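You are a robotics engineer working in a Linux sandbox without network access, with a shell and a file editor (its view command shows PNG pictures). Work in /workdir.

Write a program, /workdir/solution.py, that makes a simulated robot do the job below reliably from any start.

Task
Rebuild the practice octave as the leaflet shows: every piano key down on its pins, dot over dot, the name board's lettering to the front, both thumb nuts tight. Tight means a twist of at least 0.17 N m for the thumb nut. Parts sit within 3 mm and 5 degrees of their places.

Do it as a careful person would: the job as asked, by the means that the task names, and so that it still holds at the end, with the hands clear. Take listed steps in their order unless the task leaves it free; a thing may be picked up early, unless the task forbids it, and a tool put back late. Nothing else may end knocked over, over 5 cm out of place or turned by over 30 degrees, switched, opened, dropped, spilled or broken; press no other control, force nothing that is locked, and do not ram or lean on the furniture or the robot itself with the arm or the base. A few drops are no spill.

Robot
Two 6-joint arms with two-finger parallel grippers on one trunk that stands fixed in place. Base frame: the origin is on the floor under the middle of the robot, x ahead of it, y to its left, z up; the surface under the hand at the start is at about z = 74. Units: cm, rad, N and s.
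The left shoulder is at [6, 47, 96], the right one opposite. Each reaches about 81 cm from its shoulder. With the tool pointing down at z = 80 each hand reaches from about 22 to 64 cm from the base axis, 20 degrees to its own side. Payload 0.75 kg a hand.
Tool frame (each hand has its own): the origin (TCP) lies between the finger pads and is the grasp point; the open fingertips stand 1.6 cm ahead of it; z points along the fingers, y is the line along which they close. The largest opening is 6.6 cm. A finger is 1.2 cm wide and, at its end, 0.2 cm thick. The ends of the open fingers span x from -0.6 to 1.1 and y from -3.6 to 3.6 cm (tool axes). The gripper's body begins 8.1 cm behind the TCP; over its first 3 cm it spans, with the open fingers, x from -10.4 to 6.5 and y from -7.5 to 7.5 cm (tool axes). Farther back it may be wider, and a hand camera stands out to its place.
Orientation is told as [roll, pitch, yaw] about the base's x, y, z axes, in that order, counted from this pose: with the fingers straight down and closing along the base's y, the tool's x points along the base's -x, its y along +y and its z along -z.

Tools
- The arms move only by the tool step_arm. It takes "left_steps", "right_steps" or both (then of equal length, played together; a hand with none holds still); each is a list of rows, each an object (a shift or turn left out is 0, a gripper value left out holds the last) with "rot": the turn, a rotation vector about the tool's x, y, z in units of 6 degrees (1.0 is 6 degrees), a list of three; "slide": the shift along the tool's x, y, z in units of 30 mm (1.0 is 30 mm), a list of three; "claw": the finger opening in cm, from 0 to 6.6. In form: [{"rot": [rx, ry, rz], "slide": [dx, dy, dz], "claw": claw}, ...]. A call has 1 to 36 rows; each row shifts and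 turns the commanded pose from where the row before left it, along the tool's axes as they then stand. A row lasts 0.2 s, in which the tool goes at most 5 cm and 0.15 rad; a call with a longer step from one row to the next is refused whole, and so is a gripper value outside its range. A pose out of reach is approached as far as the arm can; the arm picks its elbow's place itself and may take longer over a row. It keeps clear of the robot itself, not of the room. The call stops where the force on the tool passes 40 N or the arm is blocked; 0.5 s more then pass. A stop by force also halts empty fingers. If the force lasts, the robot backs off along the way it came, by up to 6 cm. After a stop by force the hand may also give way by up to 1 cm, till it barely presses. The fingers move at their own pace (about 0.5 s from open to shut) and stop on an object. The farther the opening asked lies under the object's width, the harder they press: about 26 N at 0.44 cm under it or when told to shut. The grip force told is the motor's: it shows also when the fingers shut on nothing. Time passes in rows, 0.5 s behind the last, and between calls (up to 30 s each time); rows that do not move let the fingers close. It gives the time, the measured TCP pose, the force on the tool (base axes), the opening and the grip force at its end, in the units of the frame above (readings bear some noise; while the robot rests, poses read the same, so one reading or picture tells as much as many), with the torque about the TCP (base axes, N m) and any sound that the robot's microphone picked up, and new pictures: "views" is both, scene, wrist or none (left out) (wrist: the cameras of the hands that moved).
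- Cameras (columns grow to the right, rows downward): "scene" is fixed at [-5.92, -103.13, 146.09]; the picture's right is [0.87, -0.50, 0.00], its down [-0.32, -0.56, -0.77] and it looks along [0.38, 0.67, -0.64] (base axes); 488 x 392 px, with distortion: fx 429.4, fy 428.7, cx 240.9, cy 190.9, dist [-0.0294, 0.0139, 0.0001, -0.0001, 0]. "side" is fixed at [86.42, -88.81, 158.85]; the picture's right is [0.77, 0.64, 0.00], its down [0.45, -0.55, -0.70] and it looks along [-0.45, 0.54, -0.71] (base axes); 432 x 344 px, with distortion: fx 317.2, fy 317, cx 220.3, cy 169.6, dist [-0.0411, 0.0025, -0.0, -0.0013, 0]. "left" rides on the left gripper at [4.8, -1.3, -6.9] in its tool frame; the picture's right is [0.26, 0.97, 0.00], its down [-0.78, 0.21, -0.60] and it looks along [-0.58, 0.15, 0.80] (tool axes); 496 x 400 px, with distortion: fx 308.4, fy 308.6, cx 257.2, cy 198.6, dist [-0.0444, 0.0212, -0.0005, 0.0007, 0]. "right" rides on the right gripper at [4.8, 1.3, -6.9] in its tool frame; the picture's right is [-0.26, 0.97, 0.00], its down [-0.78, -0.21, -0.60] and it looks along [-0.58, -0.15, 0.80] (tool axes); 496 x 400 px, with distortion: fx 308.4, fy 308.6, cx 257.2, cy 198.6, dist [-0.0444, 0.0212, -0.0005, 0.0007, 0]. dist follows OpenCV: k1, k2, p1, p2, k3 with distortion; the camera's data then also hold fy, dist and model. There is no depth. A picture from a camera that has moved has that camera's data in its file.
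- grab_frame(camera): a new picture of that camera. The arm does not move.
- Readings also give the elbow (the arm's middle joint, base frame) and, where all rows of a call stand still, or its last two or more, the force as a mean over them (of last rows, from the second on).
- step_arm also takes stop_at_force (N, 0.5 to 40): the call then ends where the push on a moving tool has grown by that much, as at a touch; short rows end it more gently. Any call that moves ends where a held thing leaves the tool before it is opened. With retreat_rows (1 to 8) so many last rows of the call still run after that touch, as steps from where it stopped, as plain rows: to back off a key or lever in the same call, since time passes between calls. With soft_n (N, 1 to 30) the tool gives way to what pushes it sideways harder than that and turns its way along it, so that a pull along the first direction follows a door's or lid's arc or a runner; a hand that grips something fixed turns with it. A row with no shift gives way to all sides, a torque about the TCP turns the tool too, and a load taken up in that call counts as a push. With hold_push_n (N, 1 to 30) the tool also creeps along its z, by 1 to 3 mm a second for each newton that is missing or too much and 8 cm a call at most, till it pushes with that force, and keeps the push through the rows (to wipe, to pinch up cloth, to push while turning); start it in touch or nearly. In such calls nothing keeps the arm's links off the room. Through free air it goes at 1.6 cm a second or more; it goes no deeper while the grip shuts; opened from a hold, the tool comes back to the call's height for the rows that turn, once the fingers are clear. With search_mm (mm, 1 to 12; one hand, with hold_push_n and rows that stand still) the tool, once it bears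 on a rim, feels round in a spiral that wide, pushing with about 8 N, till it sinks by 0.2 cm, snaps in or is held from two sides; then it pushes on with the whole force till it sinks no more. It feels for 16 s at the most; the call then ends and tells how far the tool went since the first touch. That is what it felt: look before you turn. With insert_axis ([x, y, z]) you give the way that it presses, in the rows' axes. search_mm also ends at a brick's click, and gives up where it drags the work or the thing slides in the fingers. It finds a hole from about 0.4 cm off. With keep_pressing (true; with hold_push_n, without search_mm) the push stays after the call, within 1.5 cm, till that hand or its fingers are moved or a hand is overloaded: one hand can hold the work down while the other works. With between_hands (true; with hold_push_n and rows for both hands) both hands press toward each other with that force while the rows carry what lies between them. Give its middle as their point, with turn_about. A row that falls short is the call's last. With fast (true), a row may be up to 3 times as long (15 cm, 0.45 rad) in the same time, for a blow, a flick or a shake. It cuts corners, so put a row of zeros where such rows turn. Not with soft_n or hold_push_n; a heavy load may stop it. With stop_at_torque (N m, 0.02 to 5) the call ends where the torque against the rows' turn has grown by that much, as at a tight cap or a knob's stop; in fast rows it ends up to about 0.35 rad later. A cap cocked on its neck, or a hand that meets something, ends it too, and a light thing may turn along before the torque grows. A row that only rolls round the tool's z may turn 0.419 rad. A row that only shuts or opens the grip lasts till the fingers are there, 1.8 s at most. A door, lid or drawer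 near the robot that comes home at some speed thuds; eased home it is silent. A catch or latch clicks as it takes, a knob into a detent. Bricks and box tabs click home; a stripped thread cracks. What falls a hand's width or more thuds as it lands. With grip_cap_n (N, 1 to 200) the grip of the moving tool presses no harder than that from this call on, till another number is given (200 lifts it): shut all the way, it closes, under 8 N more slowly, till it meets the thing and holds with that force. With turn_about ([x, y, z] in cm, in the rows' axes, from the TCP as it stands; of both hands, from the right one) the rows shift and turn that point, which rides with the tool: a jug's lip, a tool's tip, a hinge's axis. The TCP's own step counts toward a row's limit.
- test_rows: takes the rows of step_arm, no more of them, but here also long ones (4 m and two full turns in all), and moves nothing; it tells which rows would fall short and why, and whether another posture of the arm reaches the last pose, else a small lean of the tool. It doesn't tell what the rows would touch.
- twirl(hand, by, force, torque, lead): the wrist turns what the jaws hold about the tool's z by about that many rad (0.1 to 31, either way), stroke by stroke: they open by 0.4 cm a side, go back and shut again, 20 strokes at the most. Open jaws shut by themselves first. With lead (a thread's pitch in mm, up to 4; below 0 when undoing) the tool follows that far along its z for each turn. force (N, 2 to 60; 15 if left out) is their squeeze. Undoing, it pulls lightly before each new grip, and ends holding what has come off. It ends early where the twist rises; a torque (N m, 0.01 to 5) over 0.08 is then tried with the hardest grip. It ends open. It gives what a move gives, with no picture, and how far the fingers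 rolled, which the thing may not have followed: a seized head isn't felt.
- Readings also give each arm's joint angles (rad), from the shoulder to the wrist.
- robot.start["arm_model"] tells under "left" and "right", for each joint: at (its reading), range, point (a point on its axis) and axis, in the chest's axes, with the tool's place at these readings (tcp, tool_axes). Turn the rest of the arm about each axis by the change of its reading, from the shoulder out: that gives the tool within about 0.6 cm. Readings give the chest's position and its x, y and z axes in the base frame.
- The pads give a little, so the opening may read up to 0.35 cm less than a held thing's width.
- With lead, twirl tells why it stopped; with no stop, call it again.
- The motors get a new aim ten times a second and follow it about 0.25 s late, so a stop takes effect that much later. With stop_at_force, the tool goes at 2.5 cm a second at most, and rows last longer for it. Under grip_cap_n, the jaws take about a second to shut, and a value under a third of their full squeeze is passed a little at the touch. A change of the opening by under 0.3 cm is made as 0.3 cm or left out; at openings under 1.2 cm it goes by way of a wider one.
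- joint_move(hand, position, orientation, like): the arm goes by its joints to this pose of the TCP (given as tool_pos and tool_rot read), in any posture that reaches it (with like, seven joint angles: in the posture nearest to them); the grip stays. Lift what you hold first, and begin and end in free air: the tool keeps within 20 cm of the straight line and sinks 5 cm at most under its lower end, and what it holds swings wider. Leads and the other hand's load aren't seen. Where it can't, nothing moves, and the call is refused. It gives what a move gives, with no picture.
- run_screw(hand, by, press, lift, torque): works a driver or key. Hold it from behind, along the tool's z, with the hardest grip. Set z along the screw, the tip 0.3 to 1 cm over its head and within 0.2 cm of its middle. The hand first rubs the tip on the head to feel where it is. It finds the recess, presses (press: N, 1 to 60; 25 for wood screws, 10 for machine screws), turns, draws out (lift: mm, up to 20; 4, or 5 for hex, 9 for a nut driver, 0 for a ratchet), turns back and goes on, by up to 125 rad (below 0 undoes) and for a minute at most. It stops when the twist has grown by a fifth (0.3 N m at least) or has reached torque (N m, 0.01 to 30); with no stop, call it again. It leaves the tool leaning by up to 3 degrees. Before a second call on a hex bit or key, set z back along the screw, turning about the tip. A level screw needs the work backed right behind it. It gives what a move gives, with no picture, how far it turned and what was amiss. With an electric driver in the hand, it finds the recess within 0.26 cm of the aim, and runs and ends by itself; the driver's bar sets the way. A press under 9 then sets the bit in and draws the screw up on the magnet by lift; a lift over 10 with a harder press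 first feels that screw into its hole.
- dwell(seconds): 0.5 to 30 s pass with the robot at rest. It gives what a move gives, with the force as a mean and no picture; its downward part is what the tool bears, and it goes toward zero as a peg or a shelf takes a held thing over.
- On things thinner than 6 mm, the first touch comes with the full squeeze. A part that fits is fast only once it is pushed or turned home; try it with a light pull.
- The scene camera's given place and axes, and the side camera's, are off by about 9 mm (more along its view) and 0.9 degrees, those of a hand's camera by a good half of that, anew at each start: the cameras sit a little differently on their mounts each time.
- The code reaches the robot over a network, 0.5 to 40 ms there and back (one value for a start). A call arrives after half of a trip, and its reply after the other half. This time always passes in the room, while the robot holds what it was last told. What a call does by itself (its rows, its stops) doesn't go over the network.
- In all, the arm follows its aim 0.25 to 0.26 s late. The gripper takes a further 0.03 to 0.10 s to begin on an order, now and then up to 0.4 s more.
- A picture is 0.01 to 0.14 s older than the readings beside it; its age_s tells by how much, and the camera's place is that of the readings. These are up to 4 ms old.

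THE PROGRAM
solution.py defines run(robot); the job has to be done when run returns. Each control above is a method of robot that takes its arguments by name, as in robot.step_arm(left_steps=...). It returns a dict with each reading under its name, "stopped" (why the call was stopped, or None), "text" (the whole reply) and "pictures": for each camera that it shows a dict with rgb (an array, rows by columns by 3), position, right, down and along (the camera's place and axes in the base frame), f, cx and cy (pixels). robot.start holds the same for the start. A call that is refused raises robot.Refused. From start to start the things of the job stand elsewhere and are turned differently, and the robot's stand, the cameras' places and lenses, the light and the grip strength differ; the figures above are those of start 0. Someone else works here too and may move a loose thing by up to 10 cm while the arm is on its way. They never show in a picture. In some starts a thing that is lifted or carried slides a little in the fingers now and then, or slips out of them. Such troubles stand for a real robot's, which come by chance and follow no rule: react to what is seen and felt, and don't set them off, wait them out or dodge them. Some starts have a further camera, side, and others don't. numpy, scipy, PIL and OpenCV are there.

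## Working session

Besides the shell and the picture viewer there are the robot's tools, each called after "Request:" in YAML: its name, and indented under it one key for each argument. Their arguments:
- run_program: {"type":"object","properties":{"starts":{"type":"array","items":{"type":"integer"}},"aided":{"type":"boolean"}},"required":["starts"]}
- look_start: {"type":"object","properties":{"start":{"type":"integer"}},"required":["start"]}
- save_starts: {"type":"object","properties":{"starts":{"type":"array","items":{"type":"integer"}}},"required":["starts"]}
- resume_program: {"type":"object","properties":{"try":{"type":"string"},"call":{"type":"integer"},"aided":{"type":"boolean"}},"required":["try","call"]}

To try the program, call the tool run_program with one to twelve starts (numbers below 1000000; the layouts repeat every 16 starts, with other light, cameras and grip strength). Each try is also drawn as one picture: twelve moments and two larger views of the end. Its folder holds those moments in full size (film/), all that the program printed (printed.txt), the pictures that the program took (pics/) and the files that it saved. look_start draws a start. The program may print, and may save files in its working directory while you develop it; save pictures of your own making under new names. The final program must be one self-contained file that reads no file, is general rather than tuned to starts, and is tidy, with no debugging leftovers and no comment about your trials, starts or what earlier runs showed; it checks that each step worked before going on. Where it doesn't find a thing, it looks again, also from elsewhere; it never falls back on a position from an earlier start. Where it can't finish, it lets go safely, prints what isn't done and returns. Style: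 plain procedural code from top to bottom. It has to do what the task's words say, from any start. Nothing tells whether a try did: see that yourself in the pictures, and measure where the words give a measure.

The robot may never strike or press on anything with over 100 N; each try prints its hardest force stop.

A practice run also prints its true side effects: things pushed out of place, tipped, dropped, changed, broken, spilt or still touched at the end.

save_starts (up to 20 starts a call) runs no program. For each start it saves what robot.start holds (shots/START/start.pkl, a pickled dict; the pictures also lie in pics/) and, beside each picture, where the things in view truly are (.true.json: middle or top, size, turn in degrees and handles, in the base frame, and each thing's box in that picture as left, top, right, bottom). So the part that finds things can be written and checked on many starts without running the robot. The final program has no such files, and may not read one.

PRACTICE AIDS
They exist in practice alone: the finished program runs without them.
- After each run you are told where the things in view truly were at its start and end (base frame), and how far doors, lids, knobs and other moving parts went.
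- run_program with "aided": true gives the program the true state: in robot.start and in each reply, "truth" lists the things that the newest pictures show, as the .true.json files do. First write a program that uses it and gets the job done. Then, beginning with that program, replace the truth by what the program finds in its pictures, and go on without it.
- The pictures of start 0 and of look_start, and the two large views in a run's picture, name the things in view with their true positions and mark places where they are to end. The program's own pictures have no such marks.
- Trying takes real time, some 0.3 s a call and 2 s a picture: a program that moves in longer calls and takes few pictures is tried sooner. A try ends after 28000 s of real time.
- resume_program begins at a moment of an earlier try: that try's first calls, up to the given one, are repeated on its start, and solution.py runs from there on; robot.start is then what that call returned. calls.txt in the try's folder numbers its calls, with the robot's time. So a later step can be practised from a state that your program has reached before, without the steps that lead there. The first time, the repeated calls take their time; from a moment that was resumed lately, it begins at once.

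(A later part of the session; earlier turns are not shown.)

```bash
cd /workdir; cat src/j_hold.py
```

```text
# ---------------------------------------------------------------- taking, carrying and setting down

TIP = 1.63  # of the fingers, ahead of the TCP
IN_HAND = np.array([0.25, 0.04, 0.15, 0.006, 0.025, 0.006])
BAR_IN_HAND = np.array([0.02, 0.04, 0.15, 0.006, 0.006, 0.006])  # the hand's camera sees neither end
NUT_IN_HAND = np.array([0.2, 0.04, 0.15, 0.003, 0.003, 0.001])


def make_hold(part, side, along, yaw, pitch, roll):
    """tool is the tool's pose in the part's frame; at yaw 0 the hand's camera is on the side of the part's front.

    The hand comes from the part's top, turned by so many quarters about its length as side tells.
    Once the part is lifted, the pads turn it square: laid is the hold after that.
    """
    centre, breadth, top = section(part, along)
    width, height = (top, breadth) if side % 2 else (breadth, top)
    lowest = 0.3 + (width / 2 + 0.45) * abs(np.sin(roll))
    level = max(height - part.depth - 1.5 * abs(roll), lowest) + 0.4 * abs(np.sin(pitch))
    middle = pose(centre, turn(X * side * np.pi / 2) @ turn(Z * yaw))
    tool, laid = (middle @ hand_pose((0, 0, level - height / 2), 0, pitch, angle) @ pose((-0.3 * (part.kind != "nut"), 0, -TIP))
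                  for angle in (roll, 0))
    suits = along in part.grips and not (side or roll or (part.kind in KEYS and yaw))
    suits = suits and abs(pitch) <= (0 if part.kind == "nut" else 0.45)
    return Record(tool=tool, middle=middle, width=width, depth=height - level, pitch=pitch, roll=roll, suits=suits,
                  laid=Record(tool=laid, width=width), cost=0.15 * abs(along - part.grips[0]) + 2 * abs(pitch) + 8 * abs(roll))


@functools.lru_cache
def holds(part, side=0):
    """The ways to hold a part, the best first; some suit its fitting too."""
    yaws = np.arange(12) * np.pi / 6 if part.kind == "nut" else (0, np.pi)
    pitches = (0, -0.1, 0.15, -0.2, 0.3, -0.3, -0.45, 0.45, -0.6, -0.75, -0.9)
    rolls = (0,) if part.kind == "nut" else (0, 0.15, -0.15, 0.3, -0.3, 0.45, -0.45, 0.6, -0.6, 0.7, -0.7)
    found = (make_hold(part, side, *way) for way in itertools.product(part.grips + part.spare_grips, yaws, pitches, rolls))
    return sorted((hold for hold in found if hold.depth > 0.35 + hold.width / 2 * abs(np.sin(hold.roll))), key=lambda hold: hold.cost)


def has_room(bench, arm, part, a, hold, play_room, rise, spare=0.15):
    """Whether the hand can come down on the part in the pose a and go up again; fitted keys give way to a finger."""
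    tool = a @ hold.tool
    if spare_reach(arm, [tool, shifted(tool, Z * rise)]).min() < spare:
        return False
    points = apply(tool, hand_points(hold.width + play_room))
    body = points[-len(BODY_POINTS):]
    if body[:, 2].min() < TABLE + 1.2 or points[:, 2].min() < TABLE + 0.1:
        return False
    soft = [key for key in bench.parts if key.kind in KEYS and key.base and part.kind == "strip"]
    return (clearance(bench, points, [part, *soft]) > 0.1 and clearance(bench, body, [part]) > 0.9
            and clearance(bench, points - tool[:3, 2] * 2.5, [part]) > 0.1)


def strain(arm, tool):
    """The cost of a pose for which the arm is nearly stretched out, since it is unsteady there."""
    return 0.6 * max(1.5 - spare_reach(arm, tool)[0], 0)


def fitting_ways(bench, part, spare=0.15):
    """The arms and holds with which the part can be put in its place; place is on the frame."""
    places = [part.place @ flat_pose(0, 0, 0, yaw) for yaw in (0, np.pi)[:1 + (part.kind in ("strip", "rail"))]]
    lowest = Z * (part.drop + 0.35 * (part.kind == "strip"))
    for hold, arm, place in itertools.product([hold for hold in holds(part) if hold.suits], bench.arms, places):
        a = shifted(bench.frame.pose @ place, lowest)
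        if has_room(bench, arm, part, a, hold, 0.4, part.entry, spare):
            cost = hold.cost + abs(hold.pitch) + 2 * strain(arm, a @ hold.tool)
            yield Record(arm=arm, hold=hold, cost=cost, place=place, relay=None)


def free_spots(bench, part, passing=True):
    """Poses where the part could be set down, and what each costs: on the table or, in passing, on the shelf."""
    taken_cells = np.ones((len(MAP_XS), len(MAP_YS)), np.uint8)
    for thing in bench.things:
        if thing.pose is not None and thing is not part and thing.holder is None:
            cells = (footprint(thing.form, thing.pose)[:, 0] - (MAP_XS[0], MAP_YS[0])) / CELL
            cv2.fillConvexPoly(taken_cells, cells[:, ::-1].astype(np.int32), 0)
    room = np.minimum(cv2.distanceTransform(taken_cells, cv2.DIST_L2, 5) * CELL, bench.backdrop)
    yaws = np.arange(12) * np.pi / 6
    spots = np.array([flat_pose(x, y, TABLE, yaw) for x in range(24, 54, 3) for y in range(-60, 42, 3) for yaw in yaws])
    spine = spots[:, None, :2, 3] + spots[:, None, :2, 0] * np.linspace(part.form.low[0], part.form.high[0], 11)[:, None]
    cells = ((spine - (MAP_XS[0], MAP_YS[0])) / CELL).astype(int)
    least = room[cells[..., 0], cells[..., 1]].min(1)
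    shelf = [flat_pose(SHELF_EDGE - 5 - abs(np.cos(yaw)) * part.form.high[0], 0, SHELF, yaw) for yaw in yaws[[2, 3, 4, 8, 9, 10]]]
    shelf = [a for a in shelf if clearance(bench, apply(a, part_points(part)), [part, bench.platform]) > 2 and passing]
    shelf_cost = 0.3 if part.kind in KEYS else 4.0
    return np.array([*spots[least > 3.5], *shelf]), np.r_[1.2 / least[least > 3.5].clip(0, 8), [shelf_cost] * len(shelf)]


def relay_plan(bench, part, picks, fits, passing):
    """The cheapest way to set the part down so that it can be taken anew for its fitting."""
    spots, costs = free_spots(bench, part, passing)
    distances = [np.linalg.norm(spots[:, :2, 3] - a[:2, 3], axis=1) for a in (part.pose, bench.frame.pose @ part.place)]
    costs = costs + 0.005 * sum(distances) + 0.05 * (1 - spots[:, :2, 0] @ part.pose[:2, 0])
    reached = {way: spare_reach(way.arm, shifted(spots @ way.hold.laid.tool, Z * 3)) > 1.5 for way in picks + fits}
    options = [(pick.cost + fit.cost + costs[n], n, pick, fit) for pick in picks for fit in fits
               for n in np.flatnonzero(reached[pick] & reached[fit])]
    tested = {}
    for cost, n, pick, fit in sorted(options, key=lambda option: option[0]):
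        for way in (pick, fit):
            if (way, n) not in tested:
                tested[way, n] = has_room(bench, way.arm, part, spots[n], way.hold.laid, 1.2, 3)
        if tested[pick, n] and tested[fit, n]:
            return Record(arm=pick.arm, hold=pick.hold, cost=cost + 1.0, place=None, relay=spots[n])
    return None


def make_plan(bench, part, relay_only=False):
    """The cheapest arm and hold to take the part with, and where to bring it: to its place or first to a relay."""
    fits = sorted(fitting_ways(bench, part), key=lambda way: way.cost)
    if not fits:
        raise Setback(f"the hands cannot get at the place of the {part.name}")
    for play_room in (0.9, 0.45):
        plans = [Record(**{**vars(fit), "cost": fit.cost + strain(fit.arm, part.pose @ fit.hold.tool)}) for fit in fits[:40]
                 if not relay_only and has_room(bench, fit.arm, part, part.pose, fit.hold, play_room, 1)]
        if not any(plan.cost < 1.3 for plan in plans):
            picks = []
            for arm, hold in itertools.product(bench.arms, holds(part)):
                if (sum(pick.arm is arm and pick.hold.pitch == hold.pitch for pick in picks) < 2
                        and has_room(bench, arm, part, part.pose, hold, play_room, 1)):
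                    picks.append(Record(arm=arm, hold=hold, cost=hold.cost + strain(arm, part.pose @ hold.tool)))
            plans += filter(None, [relay_plan(bench, part, picks, fits[:10], not relay_only)])
        if plans:
            return min(plans, key=lambda plan: plan.cost)
    return None


def neighbours(bench, part):
    """Spreads for the loose parts round a part."""
    return {thing: lying(thing.pose, 0.15, 0.01) for thing in near(bench, part, 12) if thing in loose_parts(bench)}


def sight(bench, arm, part):
    """Makes sure that a loose part lies where it is thought to."""
    before = part.pose
    match = look(bench, arm, {**neighbours(bench, part), part: lying(part.pose, 0.4, 0.03)})[part]
    note("sight", part.name, arm.side, match.overall, match.share, match.count, gap(before, part.pose), bench.shot.slack)
    if not match.good:
        part.pose = before
        lose(part)
        raise Setback(f"the {part.name} is not where it was")


def close_on(bench, arm, part, hold, opening):
    """Goes down on the part from just above it and shuts the fingers."""
    tool = part.pose @ hold.tool
    arrive(bench, arm, tool, 0.16, pace=0.3)
    set_fingers(bench, arm, 0)
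    note("gripped", arm.opening, gap(tool, arm.pose))
    if not hold.width - 0.45 < arm.opening < hold.width + 0.3 + abs(hold.roll):
        set_fingers(bench, arm, opening)
        raise Setback(f"the grip missed the {part.name}")


def take(bench, arm, part, hold):
    """Looks at the part from close by, grips it and lifts it a little."""
    make_way(bench, arm)
    travel(bench, arm, drawn_in(arm, part.pose @ hold.tool @ pose(-Z * 7)), claw=6.6)
    sight(bench, arm, part)
    extras = [extra for extra in (2.4 * bool(hold.roll), 1.6, 1.2) if has_room(bench, arm, part, part.pose, hold, extra + 0.4, 0)]
    opening = hold.width + max([0.8, *extras])
    arrive(bench, arm, drawn_in(arm, part.pose @ hold.tool @ pose(-Z * (hold.depth + 0.9 + 2 * abs(hold.roll))), 0.1), 0.2, claw=opening)
    sight(bench, arm, part)
    close_on(bench, arm, part, hold, opening)
    grip = inverse(arm.pose) @ part.pose
    arm.held, arm.hold, part.holder, part.grip = part, hold, arm, squared(grip, hold)
    part.base, part.done, part.match = None, False, 0.0
    lift(bench, arm)
    guesses = [squared(grip, hold, share) for share in (0.5, 0.0) if not flat_in_hand(arm)]
    inspect(bench, arm, guesses + [slid(part.grip, 0, pitch) for pitch in (0.13, -0.13, 0.26, -0.26)])


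def flat_in_hand(arm):
    """Whether the opening tells that the pads lie flat on the part."""
    return arm.opening < arm.hold.width + 0.05


def lift(bench, arm):
    """Raises what the hand has gripped; what lies under the shelf's edge is first drawn out along its length."""
    part, steps = arm.held, [Z * 1.5, Z * 5]
    under = SHELF_EDGE + 1.2 - footprint(part.form, part.pose)[:, 0, 0].min()
    if under > 0 and part.pose[2, 3] < SHELF - 1:
        along = part.pose[:3, 0] * [1, 1, 0]
        out = under * (along / along[0] if abs(along[0]) > 0.6 else X)
        rise = Z * np.clip(SHELF_UNDERSIDE - 0.8 - top_of(part), 0.1, 0.7)
        steps = [rise, rise + out, Z * 5 + out]
    move(bench, arm, *(drawn_in(arm, shifted(arm.pose, step), 0.1 + step[2] / 16) for step in steps), pace=0.5)


def slid(grip, along, pitch):
    """The pose of a part in the hand after it has slid and turned between the pads."""
    return pose((along, 0, 1), turn(Y * pitch)) @ pose(-Z) @ grip


def squared(grip, hold, share=1.0):
    """The pose of a part in the hand once the pads have turned its sides flat against them, or by a share of that."""
    across = (grip @ hold.middle)[:3, 1]
    axis = np.cross(across, Y * np.sign(across[1]))
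    grip = pose(Z * TIP, turn(share * axis * np.arcsin(norm(axis)) / max(norm(axis), 1e-9))) @ pose(-Z * TIP) @ grip
    return shifted(grip, -Y * share * (grip @ hold.middle)[1, 3])


def inspect(bench, arm, guesses=()):
    """Measures how the part lies in the hand, starting from how it lay, from these guesses and, if need be, from others."""
    part, shot, tried = arm.held, snap(bench, arm), []
    before = squared(part.grip, arm.hold, 0.5 * flat_in_hand(arm))
    spreads = {part: NUT_IN_HAND if part.kind == "nut" else BAR_IN_HAND if part.kind in BARS else IN_HAND}
    others = [slid(before, along, pitch) for along in (0, 0.8, -0.8, 1.6, -1.6) for pitch in (0, 0.15, -0.15, 0.3, -0.3)]
    for group in ([before, *guesses], others[1:]):
        for part.grip in group:
            matches = refine([shot], bench.things, spreads, MEDIUM)
            score = matches[part].overall * (1 if matches[part].good else 0.6)
            tried.append((score * (0.8 if tried else 1), part.grip, shot.slack, matches))
        if max(item[0] for item in tried) > max(0.22, 0.68 * part.match):
            break
    part.match, part.grip, shot.slack, matches = max(tried, key=lambda item: item[0])
    trim_by(bench, shot)
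    if part.grip is not tried[0][1] or len(tried) > 9: note("GUESSES", len(tried), tried[0][0], part.match)
    note("inspect", matches[part].overall, matches[part].share, matches[part].count, matches[bench.frame].overall, matches[bench.frame].count, untwist(inverse(before) @ part.grip), bench.shot.slack)
    return matches


def let_go(bench, arm, extra):
    part = arm.held
    arm.held = part.holder = None
    set_fingers(bench, arm, arm.opening + extra)


def set_down(bench, arm, wished=()):
    """Sets what the hand holds down on one of the spots wished for, or else on the nearest that is free."""
    part, hold = arm.held, Record(tool=inverse(arm.held.grip), width=arm.opening)
    spots, costs = free_spots(bench, part)
    costs += 0.01 * np.linalg.norm(spots[:, :2, 3] - part.pose[:2, 3], axis=1) + 0.1 * (1 - spots[:, :2, 0] @ part.pose[:2, 0])
    spot = next((spot for spot in [*wished, *spots[np.argsort(costs)]] if has_room(bench, arm, part, spot, hold, 1.2, 3)), None)
    if spot is None:
        raise Setback(f"there is no room for the {part.name}")
    make_way(bench, arm)
    travel(bench, arm, shifted(spot, Z * 3) @ inverse(part.grip))
    inspect(bench, arm)
    for height in (1.5, 0.7, 0.0):
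        if bearing(bench, arm) < TOUCH:
            move(bench, arm, shifted(spot, Z * height) @ inverse(part.grip), pace=0.2, free=height > 0)
    note("set down", gap(spot, part.pose), bearing(bench, arm))
    let_go(bench, arm, 1.2)
    part.pose = flat_pose(*part.pose[:2, 3], spot[2, 3], yaw_of(part.pose))
    move(bench, arm, drawn_in(arm, arm.pose @ pose(-Z * 5)), pace=0.6)


def hook_pose(arm, behind, away):
    """The tool's pose with the fingertips behind a flat part's far face, leaning no more than the reach requires."""
    for lean in np.arange(0.1, 0.9, 0.1):
        tips = np.r_[behind[:2], TABLE + 0.6] + away * (1.0 + 1.8 * lean)
        hook = hand_pose(tips, np.arctan2(away[1], away[0]), -lean) @ pose((-0.3, 0, -TIP))
        if spare_reach(arm, [hook, shifted(hook, Z * 2.5)]).min() > 0.3:
            break
    return hook


def draw_near(bench, part):
    """Hooks the open fingers behind a flat part that lies too far off, and draws it toward the robot."""
    arm, middle = nearest_arm(bench, part.pose[:3, 3]), apply(part.pose, (part.form.low + part.form.high) / 2)
    away = turn(Z * yaw_of(part.pose)) @ Y
    away *= np.sign(away @ (middle - arm.shoulder))
    behind = middle + away * part.width / 2
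    hook = hook_pose(arm, behind, away)
    hand = apply(hook, hand_points(6.6))
    moving = np.vstack([apply(part.pose, part_points(part)), hand])
    pull = next((pull for pull in range(1, 13) if clearance(bench, moving - away * (pull + 1.8), [part]) < 0.6), 13)
    note("draw near", part.name, arm.side, pull, spare_reach(arm, hook), clearance(bench, hand))
    if top_of(part) > TABLE + 1.6 or pull < 2 or spare_reach(arm, hook)[0] < 0 or clearance(bench, hand, [part]) < 0.2:
        raise Setback(f"the hands cannot get at the {part.name}")
    make_way(bench, arm)
    travel(bench, arm, drawn_in(arm, shifted(hook, Z * 5 - away * 3)), claw=6.6)
    sight(bench, arm, part)
    arrive(bench, arm, shifted(hook, Z * 2.5), 0.3)
    arrive(bench, arm, hook, 0.2, pace=0.3)
    end = hook_pose(arm, behind - away * (pull + 0.8), away)
    move(bench, arm, end, pace=0.2, free=False)
    move(bench, arm, drawn_in(arm, shifted(end, away * 0.7), 0.1), drawn_in(arm, shifted(end, Z * 4 + away * 0.7)), pace=0.4)
    part.pose = shifted(part.pose, -away * pull)
    lose(part)


def in_the_way(bench, shift):
    """The loose parts that the frame would come too near if it were shifted."""
    outline = footprint(bench.frame.form, shifted(bench.frame.pose, shift), 1.2)
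    return [part for part in loose_parts(bench) if cv2.intersectConvexConvex(outline, footprint(part.form, part.pose))[0] > 0]


def within_reach(bench, shift, spare):
    """Whether the hands could get at all open places, with so much reach to spare, if the frame were shifted about so."""
    before = bench.frame.pose
    for error in (-0.4, 0.4) if shift.any() else (0,):
        place_frame(bench, shifted(before, shift + X * error))
        reached = all(next(fitting_ways(bench, part, spare), None) for part in reversed(bench.parts) if not part.base)
        place_frame(bench, before)
        if not reached:
            return False
    return True


def frame_shift(bench):
    """The least shift of the frame with which the hands can get at its places well; it stays near where it stood."""
    back = (bench.home - bench.frame.pose)[:3, 3] * [1, 1, 0]
    shifts = [back + (x, y, 0) for x in np.arange(-3.5, 3.6, 0.5) for y in np.arange(-3, 3.1) if np.hypot(x, y) < 3.7]
    shifts = sorted((shift for shift in shifts if norm(shift) > 0.8), key=lambda shift: norm(shift) + len(in_the_way(bench, shift)))
    for spare in (2.2, 1.5, 0.9, 0.5):
        if within_reach(bench, np.zeros(3), max(spare - 0.8, 0.3)):
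            break
        for shift in shifts:
            if within_reach(bench, shift, spare):
                return shift
    return np.zeros(3)


def clear_way(bench, shift):
    """Lays the parts elsewhere that the frame would run into."""
    before = bench.frame.pose
    for part in in_the_way(bench, shift):
        place_frame(bench, shifted(before, shift))
        plan = make_plan(bench, part, True)
        place_frame(bench, before)
        if plan:
            take(bench, plan.arm, part, plan.hold)
            set_down(bench, plan.arm, [plan.relay])


def shift_frame(bench, shift):
    """Takes the frame by the rail in its middle and draws it along the table."""
    handle = make_part("frame", "handle", bar_solids(18.6, 0.9, KEY_BED - BOARD, "board"))
    handle.pose = bench.frame.pose @ flat_pose(BALANCE_X, 0, BOARD, np.pi / 2)
    ways = ((arm, hold) for hold in holds(handle) for arm in bench.arms if not hold.roll
            and has_room(bench, arm, handle, handle.pose, hold, 1.5, 3, 1.5)
            and spare_reach(arm, shifted(handle.pose, shift) @ hold.tool)[0] > 1.5)
    arm, hold = next(ways, (None, None))
    note("frame shift", shift, arm and arm.side, arm and hold.pitch)
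    if arm is None:
        raise Setback("the hands cannot get at the frame")
    make_way(bench, arm)
    travel(bench, arm, drawn_in(arm, handle.pose @ hold.tool @ pose(-Z * 4)), claw=2.4)
    check_frame(bench, look(bench, arm, {})[bench.frame])
    arrive(bench, arm, handle.pose @ hold.tool @ pose(-Z * 1.5), 0.2)
    close_on(bench, arm, handle, hold, 2.4)
    gripped = arm.pose
    move(bench, arm, shifted(gripped, shift), pace=0.1, free=False)
    short = (shift - (arm.pose - gripped)[:3, 3]) * [1, 1, 0]
    if 0.2 < norm(short) < 1.5:
        move(bench, arm, shifted(gripped, shift + short), pace=0.1, free=False)
    note("dragged", short, gap(gripped, arm.pose), bench.reply[arm.side + "_contact_force"])
    place_frame(bench, shifted(bench.frame.pose, (arm.pose - gripped)[:3, 3] * [1, 1, 0]))
    move(bench, arm, arm.pose, free=False)
    set_fingers(bench, arm, 2.4)
    move(bench, arm, drawn_in(arm, arm.pose @ pose(-Z * 5)), pace=0.6)
    seek_frame(bench)
```

```bash
cd /workdir; cat src/k_fit.py main.py; cat shim.py
```

```text
# ---------------------------------------------------------------- fitting the parts

LENGTHWISE = np.array([0.5, 0.03, 0.1, 0.004, 0.02, 0.006])
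ON_PINS = np.array([0.1, 0.1, 0.5, 0.02, 0.04, 0.01])
ON_STUD = np.array([0.03, 0.03, 0.4, 0.01, 0.01, 1e-3])
PROBES = ((0, 0), (0, 0), (0.1, 0), (-0.1, 0), (0, 0.12), (0, -0.12), (0.2, 0), (-0.2, 0))
THREAD_PITCH, THREAD_START = 0.1, 0.63
STROKE, TIGHT = 2.3, 0.32  # rad each way; N m as read, the wrist's friction included


def sidestep(bench, part):
    """A shift that keeps the part off its neighbours till it is down by its pins."""
    y = part.place[1, 3]
    shifts = {"cheek": (-0.8, 0.05 * y, 0), "strip": (-0.8, 0, 0), "white": (0, -0.04 * y, 0), "wide": (0, -0.04 * y, 0)}
    return bench.frame.pose[:3, :3] @ shifts.get(part.kind, (0, 0, 0))


def call_helper(bench, arm, part):
    """Brings the free hand's camera to where it sees an end of the long part that the arm holds over its place."""
    helper = other_arm(bench, arm)
    point = apply(bench.frame.pose, part.place[:3, 3] + (0, helper.sign * 8, part.entry))
    a = viewpoint(bench, helper, point, -helper.sign * 0.5, distance=20, slant=0.7)
    if a is None:
        return None
    travel(bench, helper, a, claw=6.6)
    return helper


def measure(bench, arm, helper=None):
    """Measures the held part against the frame, and makes sure that neither has shifted much."""
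    part, hold = arm.held, arm.hold
    check_frame(bench, inspect(bench, arm)[bench.frame])
    if helper:
        before = part.pose
        matches = look(bench, helper, {part: LENGTHWISE})
        note("helper", matches[part].overall, matches[part].share, matches[part].count, matches[bench.frame].overall, matches[bench.frame].count, untwist(inverse(before) @ part.pose), bench.shot.slack)
    slip = untwist(part.grip @ hold.tool)
    if norm(slip[3:]) > 0.2 or norm(slip[:3]) > 2 or (hold.tool[2, 3] - inverse(part.grip)[2, 3]) < 0.3 - hold.depth:
        note("slip", slip)
        raise Setback(f"the {part.name} has slid in the hand")


def lower(bench, arm, seat):
    """Lowers the held part toward the pose seat while it bears on nothing; a key's head swings clear of its neighbour's."""
    part = arm.held
    pin = pose(apply(seat, (BALANCE_X - part.place[0, 3], part.tail, 0)))
    swung = pin @ flat_pose(0, 0, 0, part.swing) @ inverse(pin) @ seat
    for height in (*[part.entry - 1] * (part.entry - 1 > part.drop), part.drop, part.drop - 0.2):
        if bearing(bench, arm) < TOUCH and gap(seat, part.pose)[2] > part.drop + part.leeway / 2:
            move(bench, arm, shifted(swung, Z * height) @ inverse(part.grip), pace=0.12, free=False)
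            note("down", gap(seat, part.pose), bench.reply[arm.side + "_contact_force"])
    if part.swing:
        move(bench, arm, shifted(seat, Z * gap(seat, part.pose)[2]) @ inverse(part.grip), free=False)
        note("swung", gap(seat, part.pose), bench.reply[arm.side + "_contact_force"])


def work_in(bench, arm, seat):
    """Lowers the name board on a zigzag: one end finds its slot while the other rests on its post, and then that one."""
    part = arm.held
    for top, bottom, along in ((part.entry, 2.1, -0.4), (2.1, 0.9, 0.3), (0.9, 0.5, 0.3), (0.9, 0.5, -0.3)):
        if gap(seat, part.pose)[2] > 1.0:
            zigzag = [seat @ pose((along, 0.3 * (-1) ** n, height)) for n, height in enumerate(np.arange(top, bottom, -0.12))]
            stations = [a @ inverse(part.grip) for a in (*zigzag, seat @ pose((along / 2, 0, bottom)))]
            move(bench, arm, *stations, pace=0.05, free=False)
            note("zigzag", gap(seat, part.pose), bench.reply[arm.side + "_contact_force"])
    if gap(seat, part.pose)[2] < 1.1:
        move(bench, arm, seat @ inverse(part.grip), pace=0.1, free=False)


def fit(bench, arm, place):
    """Threads the part that the arm holds onto its pins or into its slots."""
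    def over(height, aside=0):
        return shifted(bench.frame.pose @ place, Z * height + aside) @ inverse(part.grip)

    part = arm.held
    aside = sidestep(bench, part)
    travel(bench, arm, drawn_in(arm, over(part.clear + 0.4, aside)))
    helper = call_helper(bench, arm, part) if part.kind in BARS else None
    measure(bench, arm, helper)
    if part.clear > part.entry + 1:
        arrive(bench, arm, drawn_in(arm, over(part.clear, aside)), 0.25)
        arrive(bench, arm, drawn_in(arm, over(part.entry + 0.1, aside), 0.1), 0.25, pace=0.5)
        measure(bench, arm)
    for probe in PROBES:
        aside = np.r_[probe, 0]
        arrive(bench, arm, over(part.entry, aside), 0.12, pace=0.5)
        measure(bench, arm, helper)
        if max(np.abs(gap(over(part.entry, aside) @ part.grip, part.pose)) * [1, 1, 0.4, 12, 12, 12]) > 0.1:
            arrive(bench, arm, over(part.entry, aside), 0.1)
        note("hover", gap(bench.frame.pose @ place, part.pose), bearing(bench, arm))
        (work_in if part.kind == "name" else lower)(bench, arm, over(0, aside) @ part.grip)
        measure(bench, arm, helper)
        error = gap(bench.frame.pose @ place, part.pose)
        note("threaded", error, bench.reply[arm.side + "_contact_force"])
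        if error[2] < part.drop + part.leeway and norm(error[:2]) < 0.4 and norm(error[3:5]) < 0.04:
            return
        move(bench, arm, shifted(arm.pose, Z * (part.entry - error[2] + part.form.high[0] * norm(error[3:5]))), pace=0.3)
        measure(bench, arm, helper)
    raise Setback(f"the {part.name} does not go in")


def withdraw(bench, arm):
    move(bench, arm, drawn_in(arm, shifted(arm.pose, Z * 6)), pace=0.5)


def nut_grip(bench, arm, nut, height, angle):
    """The tool's pose on a nut that stands so far above its seat, with the wrist's last joint at this angle."""
    a = shifted(bench.frame.pose @ nut.place, Z * height) @ holds(nut)[0].tool
    return a @ twist(np.r_[0, 0, 0, Z * (angle - joints_for(arm, a)[0, 5])])


def stroke(bench, arm, nut, height):
    """Turns the nut in the hand as far as the wrist goes and lets it go; tells whether it came tight."""
    lead = THREAD_PITCH * STROKE / np.pi
    ended = move(bench, arm, nut_grip(bench, arm, nut, height - lead, STROKE), pace=1.25, free=False, stop_at_torque=0.12)
    note("turned", arm.joints[5], bench.reply[arm.side + "_contact_force"], bench.reply[arm.side + "_moment"])
    twists = []
    while not ended and height < 0.22 and len(twists) < 14 and arm.joints[5] < 2.85 and sum(np.array(twists) >= TIGHT) < 2:
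        play(bench, arm, rows_to(arm, [arm.aim @ twist(np.r_[0, 0, 0, Z * 0.04])]) + [{}])
        twists.append(bench.reply[arm.side + "_moment"][2])
    if twists: note("tight", twists, arm.opening)
    let_go(bench, arm, 1.4)
    return sum(value > TIGHT - 0.04 for value in twists) > 1


def nut_height(bench, arm, nut, height):
    """With the open fingers round the nut, looks how far it stands above its seat."""
    for angle in (-STROKE, 0, STROKE):
        arrive(bench, arm, nut_grip(bench, arm, nut, height, angle), 0.4, pace=1.25)
        nut.pose = shifted(bench.frame.pose @ nut.place, Z * height)
        matches = look(bench, arm, {nut: ON_STUD})
        error = gap(bench.frame.pose @ nut.place, nut.pose)
        note("nut", error, matches[nut].overall, matches[nut].share, matches[nut].count, matches[bench.frame].overall, bench.shot.slack)
        check_frame(bench, matches[bench.frame])
        if matches[nut].overall > 0.24 and norm(error[:2]) < 0.25:
            return error[2]
    lose(nut)
    raise Setback("the thumb nut is not on its stud")


def tighten(bench, nut):
    """Runs a nut that is on its stud down stroke by stroke, and turns it tight."""
    arm, height = max(bench.arms, key=lambda arm: spare_reach(arm, nut_grip(bench, arm, nut, 0, 0))[0]), 0.5
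    if norm(arm.pose[:3, 3] - nut.pose[:3, 3]) > 3:
        make_way(bench, arm)
        travel(bench, arm, drawn_in(arm, nut_grip(bench, arm, nut, 4, -STROKE)), claw=nut.width + 1.4)
        check_frame(bench, look(bench, arm, {})[bench.frame])
    for number in range(18):
        height = nut_height(bench, arm, nut, height)
        arrive(bench, arm, nut_grip(bench, arm, nut, height, -STROKE), 0.1, pace=1.25)
        set_fingers(bench, arm, 0)
        arm.held, arm.hold, nut.holder, nut.grip = nut, holds(nut)[0], arm, inverse(arm.pose) @ nut.pose
        if number > 3 and height > THREAD_START + 0.1:
            nut.base = None
            raise Setback("the thumb nut does not take its thread")
        if stroke(bench, arm, nut, height - 0.1 * (height > THREAD_START - 0.05)):
            return withdraw(bench, arm)
    raise Setback("the thumb nut does not get tight")


def standing(bench, part):
    """Looks at a part's place from aslant; gives how far the part's two ends stand above it, or None where it is not there."""
    frame = bench.frame
    point = apply(frame.pose, part.place[:3, 3] + Z * 1.5 - X * 7 * (part.kind in KEYS))
    arm = min(bench.arms, key=lambda arm: norm(point - arm.shoulder) + 0.4 * norm(point - arm.pose[:3, 3]))
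    for yaw, slant in ((0.0, 0.7), (-0.5, 0.5), (0.5, 0.3)):
        part.pose, part.base = frame.pose @ part.place, frame
        shots = view(bench, arm, point, yaw, distance=19, slant=slant)
        if not shots:
            continue
        check_frame(bench, refine(shots, bench.things, {frame: lying(frame.pose, 0.3, 0.02)}, MEDIUM)[frame])
        match = refine(shots, bench.things, {part: ON_PINS}, MEDIUM)[part]
        ends = apply(inverse(frame.pose @ part.place) @ part.pose, [X * part.form.low[0], X * part.form.high[0]])
        note("checked", match.overall, match.share, match.count, gap(frame.pose @ part.place, part.pose), ends[:, 2], untwist(frame.pose), shots[0].slack)
        if match.overall > 0.24 and np.abs(ends[:, 1]).max() < 0.4:
            if part.kind == "name" and lettered_side(shots, bench.things, part) == -1:
                part.pose, part.base = part.pose @ flat_pose(0, 0, 0, np.pi), None
                raise Setback("the name board's lettering faces the back")
            return ends[:, 2]
    return None


def press_home(bench, part, ends):
    """Rubs a part that hangs on its pins down with the shut fingers, toward the end that stands higher."""
    along, corners = 0.45 * part.form.high[0] * np.sign(ends[1] - ends[0]), part.form.corners
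    top = corners[(corners[..., 0].min(1) < along) & (corners[..., 0].max(1) > along)][..., 2].max()
    point = apply(part.pose, (along, part.tail, top))
    for pitch, arm in itertools.product((0, -0.2, -0.4, -0.6), bench.arms):
        touch = hand_pose(point, heading(arm, point), pitch) @ pose((-0.3, 0, -TIP))
        if spare_reach(arm, [touch, shifted(touch, Z * 3)]).min() > 0.5:
            break
    make_way(bench, arm)
    travel(bench, arm, shifted(touch, Z * 3), claw=6.6)
    check_frame(bench, look(bench, arm, {})[bench.frame])
    arrive(bench, arm, shifted(touch, Z * 1.5), 0.15, claw=0.0)
    rub = [shifted(touch, 0.3 * way - Z * 0.7) for way in (0 * X, Y, -Y, X, -X, 0 * X)]
    move(bench, arm, *rub, pace=0.1, free=False)
    note("pressed", gap(touch, arm.pose), bench.reply[arm.side + "_contact_force"])
    withdraw(bench, arm)


def secure(bench, part):
    """Makes sure that a part that was put on the frame is all the way down, and a nut tight."""
    if part.kind == "nut":
        tighten(bench, part)
    for tries_left in (2, 1, 0):
        ends = standing(bench, part)
        if ends is None:
            lose(part)
            raise Setback(f"the {part.name} is not in its place")
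        if ends.max() < 0.28:
            part.pose, part.done = bench.frame.pose @ part.place, True
            return
        if tries_left and part.kind != "nut":
            press_home(bench, part, ends)
    part.base = part.base if part.kind == "nut" else None
    raise Setback(f"the {part.name} is not all the way down")


def bring(bench, part):
    """Takes a loose part one stage on: within reach, to a relay or into its place."""
    plan = make_plan(bench, part)
    if plan is None:
        return draw_near(bench, part)
    note("==", part.name, plan.arm.side, plan.cost, plan.hold.pitch, plan.hold.roll, plan.relay is not None)
    take(bench, plan.arm, part, plan.hold)
    if plan.relay is not None:
        return set_down(bench, plan.arm, [plan.relay])
    fit(bench, plan.arm, plan.place)
    part.base = bench.frame
    if part.kind == "nut":
        stroke(bench, plan.arm, part, part.drop - 0.1)
    else:
        let_go(bench, plan.arm, 0.4)
        withdraw(bench, plan.arm)


# ---------------------------------------------------------------- the job

def advance(bench, part):
    """Does what is next to be done with a part; tells whether it is finished."""
    if part.pose is None:
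        seek(bench, part)
    if part.base is None:
        bring(bench, part)
    if part.base:
        secure(bench, part)
    return part.done


def bring_frame_near(bench):
    """Shifts the frame a little if some of its places lie badly for the hands; tells whether it stands well."""
    shift = frame_shift(bench)
    if shift.any():
        clear_way(bench, shift)
        shift_frame(bench, shift)
    return not shift.any()


def free_hands(bench):
    """Lifts the hands off the work, finds the frame again if it is in doubt and lays down what is held."""
    for arm in bench.arms:
        if arm.held and arm.held.base:
            let_go(bench, arm, 1.4)
        if arm.pose[2, 3] < 88:
            withdraw(bench, arm)
    if bench.doubt is not None:
        seek_frame(bench)
    for arm in bench.arms:
        if arm.held:
            set_down(bench, arm)
    bench.upset = False


def persist(bench, tries, step, *arguments):
    """Repeats a step till it tells that it is finished, and frees the hands after each setback."""
    for _ in range(tries):
        checkpoint(bench)
        try:
            if bench.upset:
                free_hands(bench)
            if step(bench, *arguments):
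                return True
        except Setback as setback:
            note("SETBACK", setback)
            print(f"Setback: {setback}.")
            bench.upset = True
    return False


def run(robot):
    bench = set_up(robot)
    if not RESUME:
        if not persist(bench, 3, survey): return
        persist(bench, 2, complete_survey)
    note([a.offsets for a in bench.arms], bench.frame.pose[:2, 3])
    if not any(part.base for part in bench.parts):
        persist(bench, 3, bring_frame_near)
    for part in bench.parts:
        if not part.done and not persist(bench, 7, advance, part):
            break
    try:
        free_hands(bench)
        for a in bench.arms: make_way(bench, a)
    except Setback as setback:
        print(setback)
    print(sum(p.done for p in bench.parts))


import pickle as _pickle, traceback as _tb, time as _time, os as _os, sys as _sys
_sys.path.insert(0, '/workdir')
from rec import Record
np.set_printoptions(precision=3, suppress=True, linewidth=200)
_notes = open('notes.txt', 'w'); _L = None
def note(*a):
    print(f'[{_L.n} t={_L.t:.0f}]', *[round(float(x), 2) if isinstance(x, (float, np.floating)) else x for x in a], file=_notes, flush=True)
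class _Log:
    def __init__(s, robot):
        s.r = robot; s.start = robot.start; s.Refused = robot.Refused; s.log = []; s.tag = ''; s.bench = None; s.n = 0; s.t = 0; s.looks = []; s.out = open('log.pk', 'wb')
        _pickle.dump(robot.start, s.out)
    def __getattr__(s, name):
        f = getattr(s.r, name)
        def g(**k):
            t = _time.time(); r = f(**k); s.t = r.get('time_s', s.t); s.n += 1
            _pickle.dump(dict(n=s.n, name=name, args=k, r={**r, 'pictures': {}}, tag=s.tag, real=(t, _time.time())), s.out); s.out.flush()
            extra = [l for l in r['text'].split('\n') if not l.startswith(('left_', 'right_', 'chest', 'time_s', 'left joints', 'right joints', 'truth', 'stops so far'))]
            if extra: note('   !', *extra)
            return r
        return g
def _thing(t): return dict(pose=t.pose, grip=getattr(t, 'grip', None), held=t.holder.side if t.holder else None, fitted=t.base is not None, place=t.place)
def _keep(bench, shot, before, spreads):
    d = dict(vars(shot)); d['arm'] = {k: v for k, v in vars(shot.arm).items() if k != 'held'}; d.pop('fingers')
    p = dict(d['picture']); p['rgb'] = cv2.imencode('.jpg', p['rgb'], [cv2.IMWRITE_JPEG_QUALITY, 97, cv2.IMWRITE_JPEG_SAMPLING_FACTOR, cv2.IMWRITE_JPEG_SAMPLING_FACTOR_444])[1]; d['picture'] = p
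    with open('looks.pk', 'ab') as f:
        _pickle.dump(dict(n=shot.n, shot=d, before=before, spreads={bench.things.index(t): v for t, v in spreads.items() if t in bench.things},
                          things=[_thing(t) for t in bench.things], truth=bench.reply.get('truth')), f)
_refine, _snap, _pending = refine, snap, []
def _flush(bench):
    for shot, before in _pending: _keep(bench, shot, before, {})
    _pending.clear()
def snap(bench, arm):
    shot = _snap(bench, arm); shot.n = _L.n
    _pending.append((shot, [(t.pose, getattr(t, 'grip', None)) for t in bench.things]))
    return shot
_play = play
def play(bench, *a, **k):
    _flush(bench); _L.bench = bench
    return _play(bench, *a, **k)
def checkpoint(bench):
    state = dict(n=_L.n, things=[dict(fitted=t.base is not None, **{k: v for k, v in vars(t).items() if k not in ('form', 'holder', 'base', 'holds', 'solids') and k not in KINDS['nut']}) for t in bench.things],
                 arms=[{k: v for k, v in vars(a).items() if k not in ('held',)} for a in bench.arms], held=[bench.things.index(a.held) if a.held else None for a in bench.arms],
                 backdrop=bench.backdrop.astype(np.float16), home=getattr(bench, 'home', None), upset=bench.upset)
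    _pickle.dump(state, open(f'state_{_L.n}.pkl', 'wb')); note('checkpoint')
if RESUME:
    def set_up(robot):
        state = _pickle.load(open(RESUME, 'rb')); _L.n = state['n']
        bench = Record(robot=robot, arms=[Record(**a, held=None) for a in state['arms']], parts=make_parts(), frame=make_part("frame", "fixed", frame_solids()),
                       platform=make_platform(), backdrop=state['backdrop'].astype(float), doubt=None, least_match=0.15, upset=state.get('upset', False))
        bench.things = [bench.frame, bench.platform, *bench.parts]
        for t, d in zip(bench.things, state['things']):
            d.pop('place'); t.base = bench.frame if d.pop('fitted') else None
            vars(t).update(d); t.done = d.get('done', t.base is not None)
        bench.home = state.get('home', bench.frame.pose)
        for a, n in zip(bench.arms, state['held']):
            if n is not None: a.held = bench.things[n]; a.held.holder = a
        read_arms(bench, robot.start)
        return bench
_run = run
def run(robot):
    global _L
    _L = _Log(robot)
    try: _run(_L)
    except Exception: _tb.print_exc(); note(_tb.format_exc())
    if _pending: _flush(_L.bench)
    note('cpu', _time.process_time())
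```

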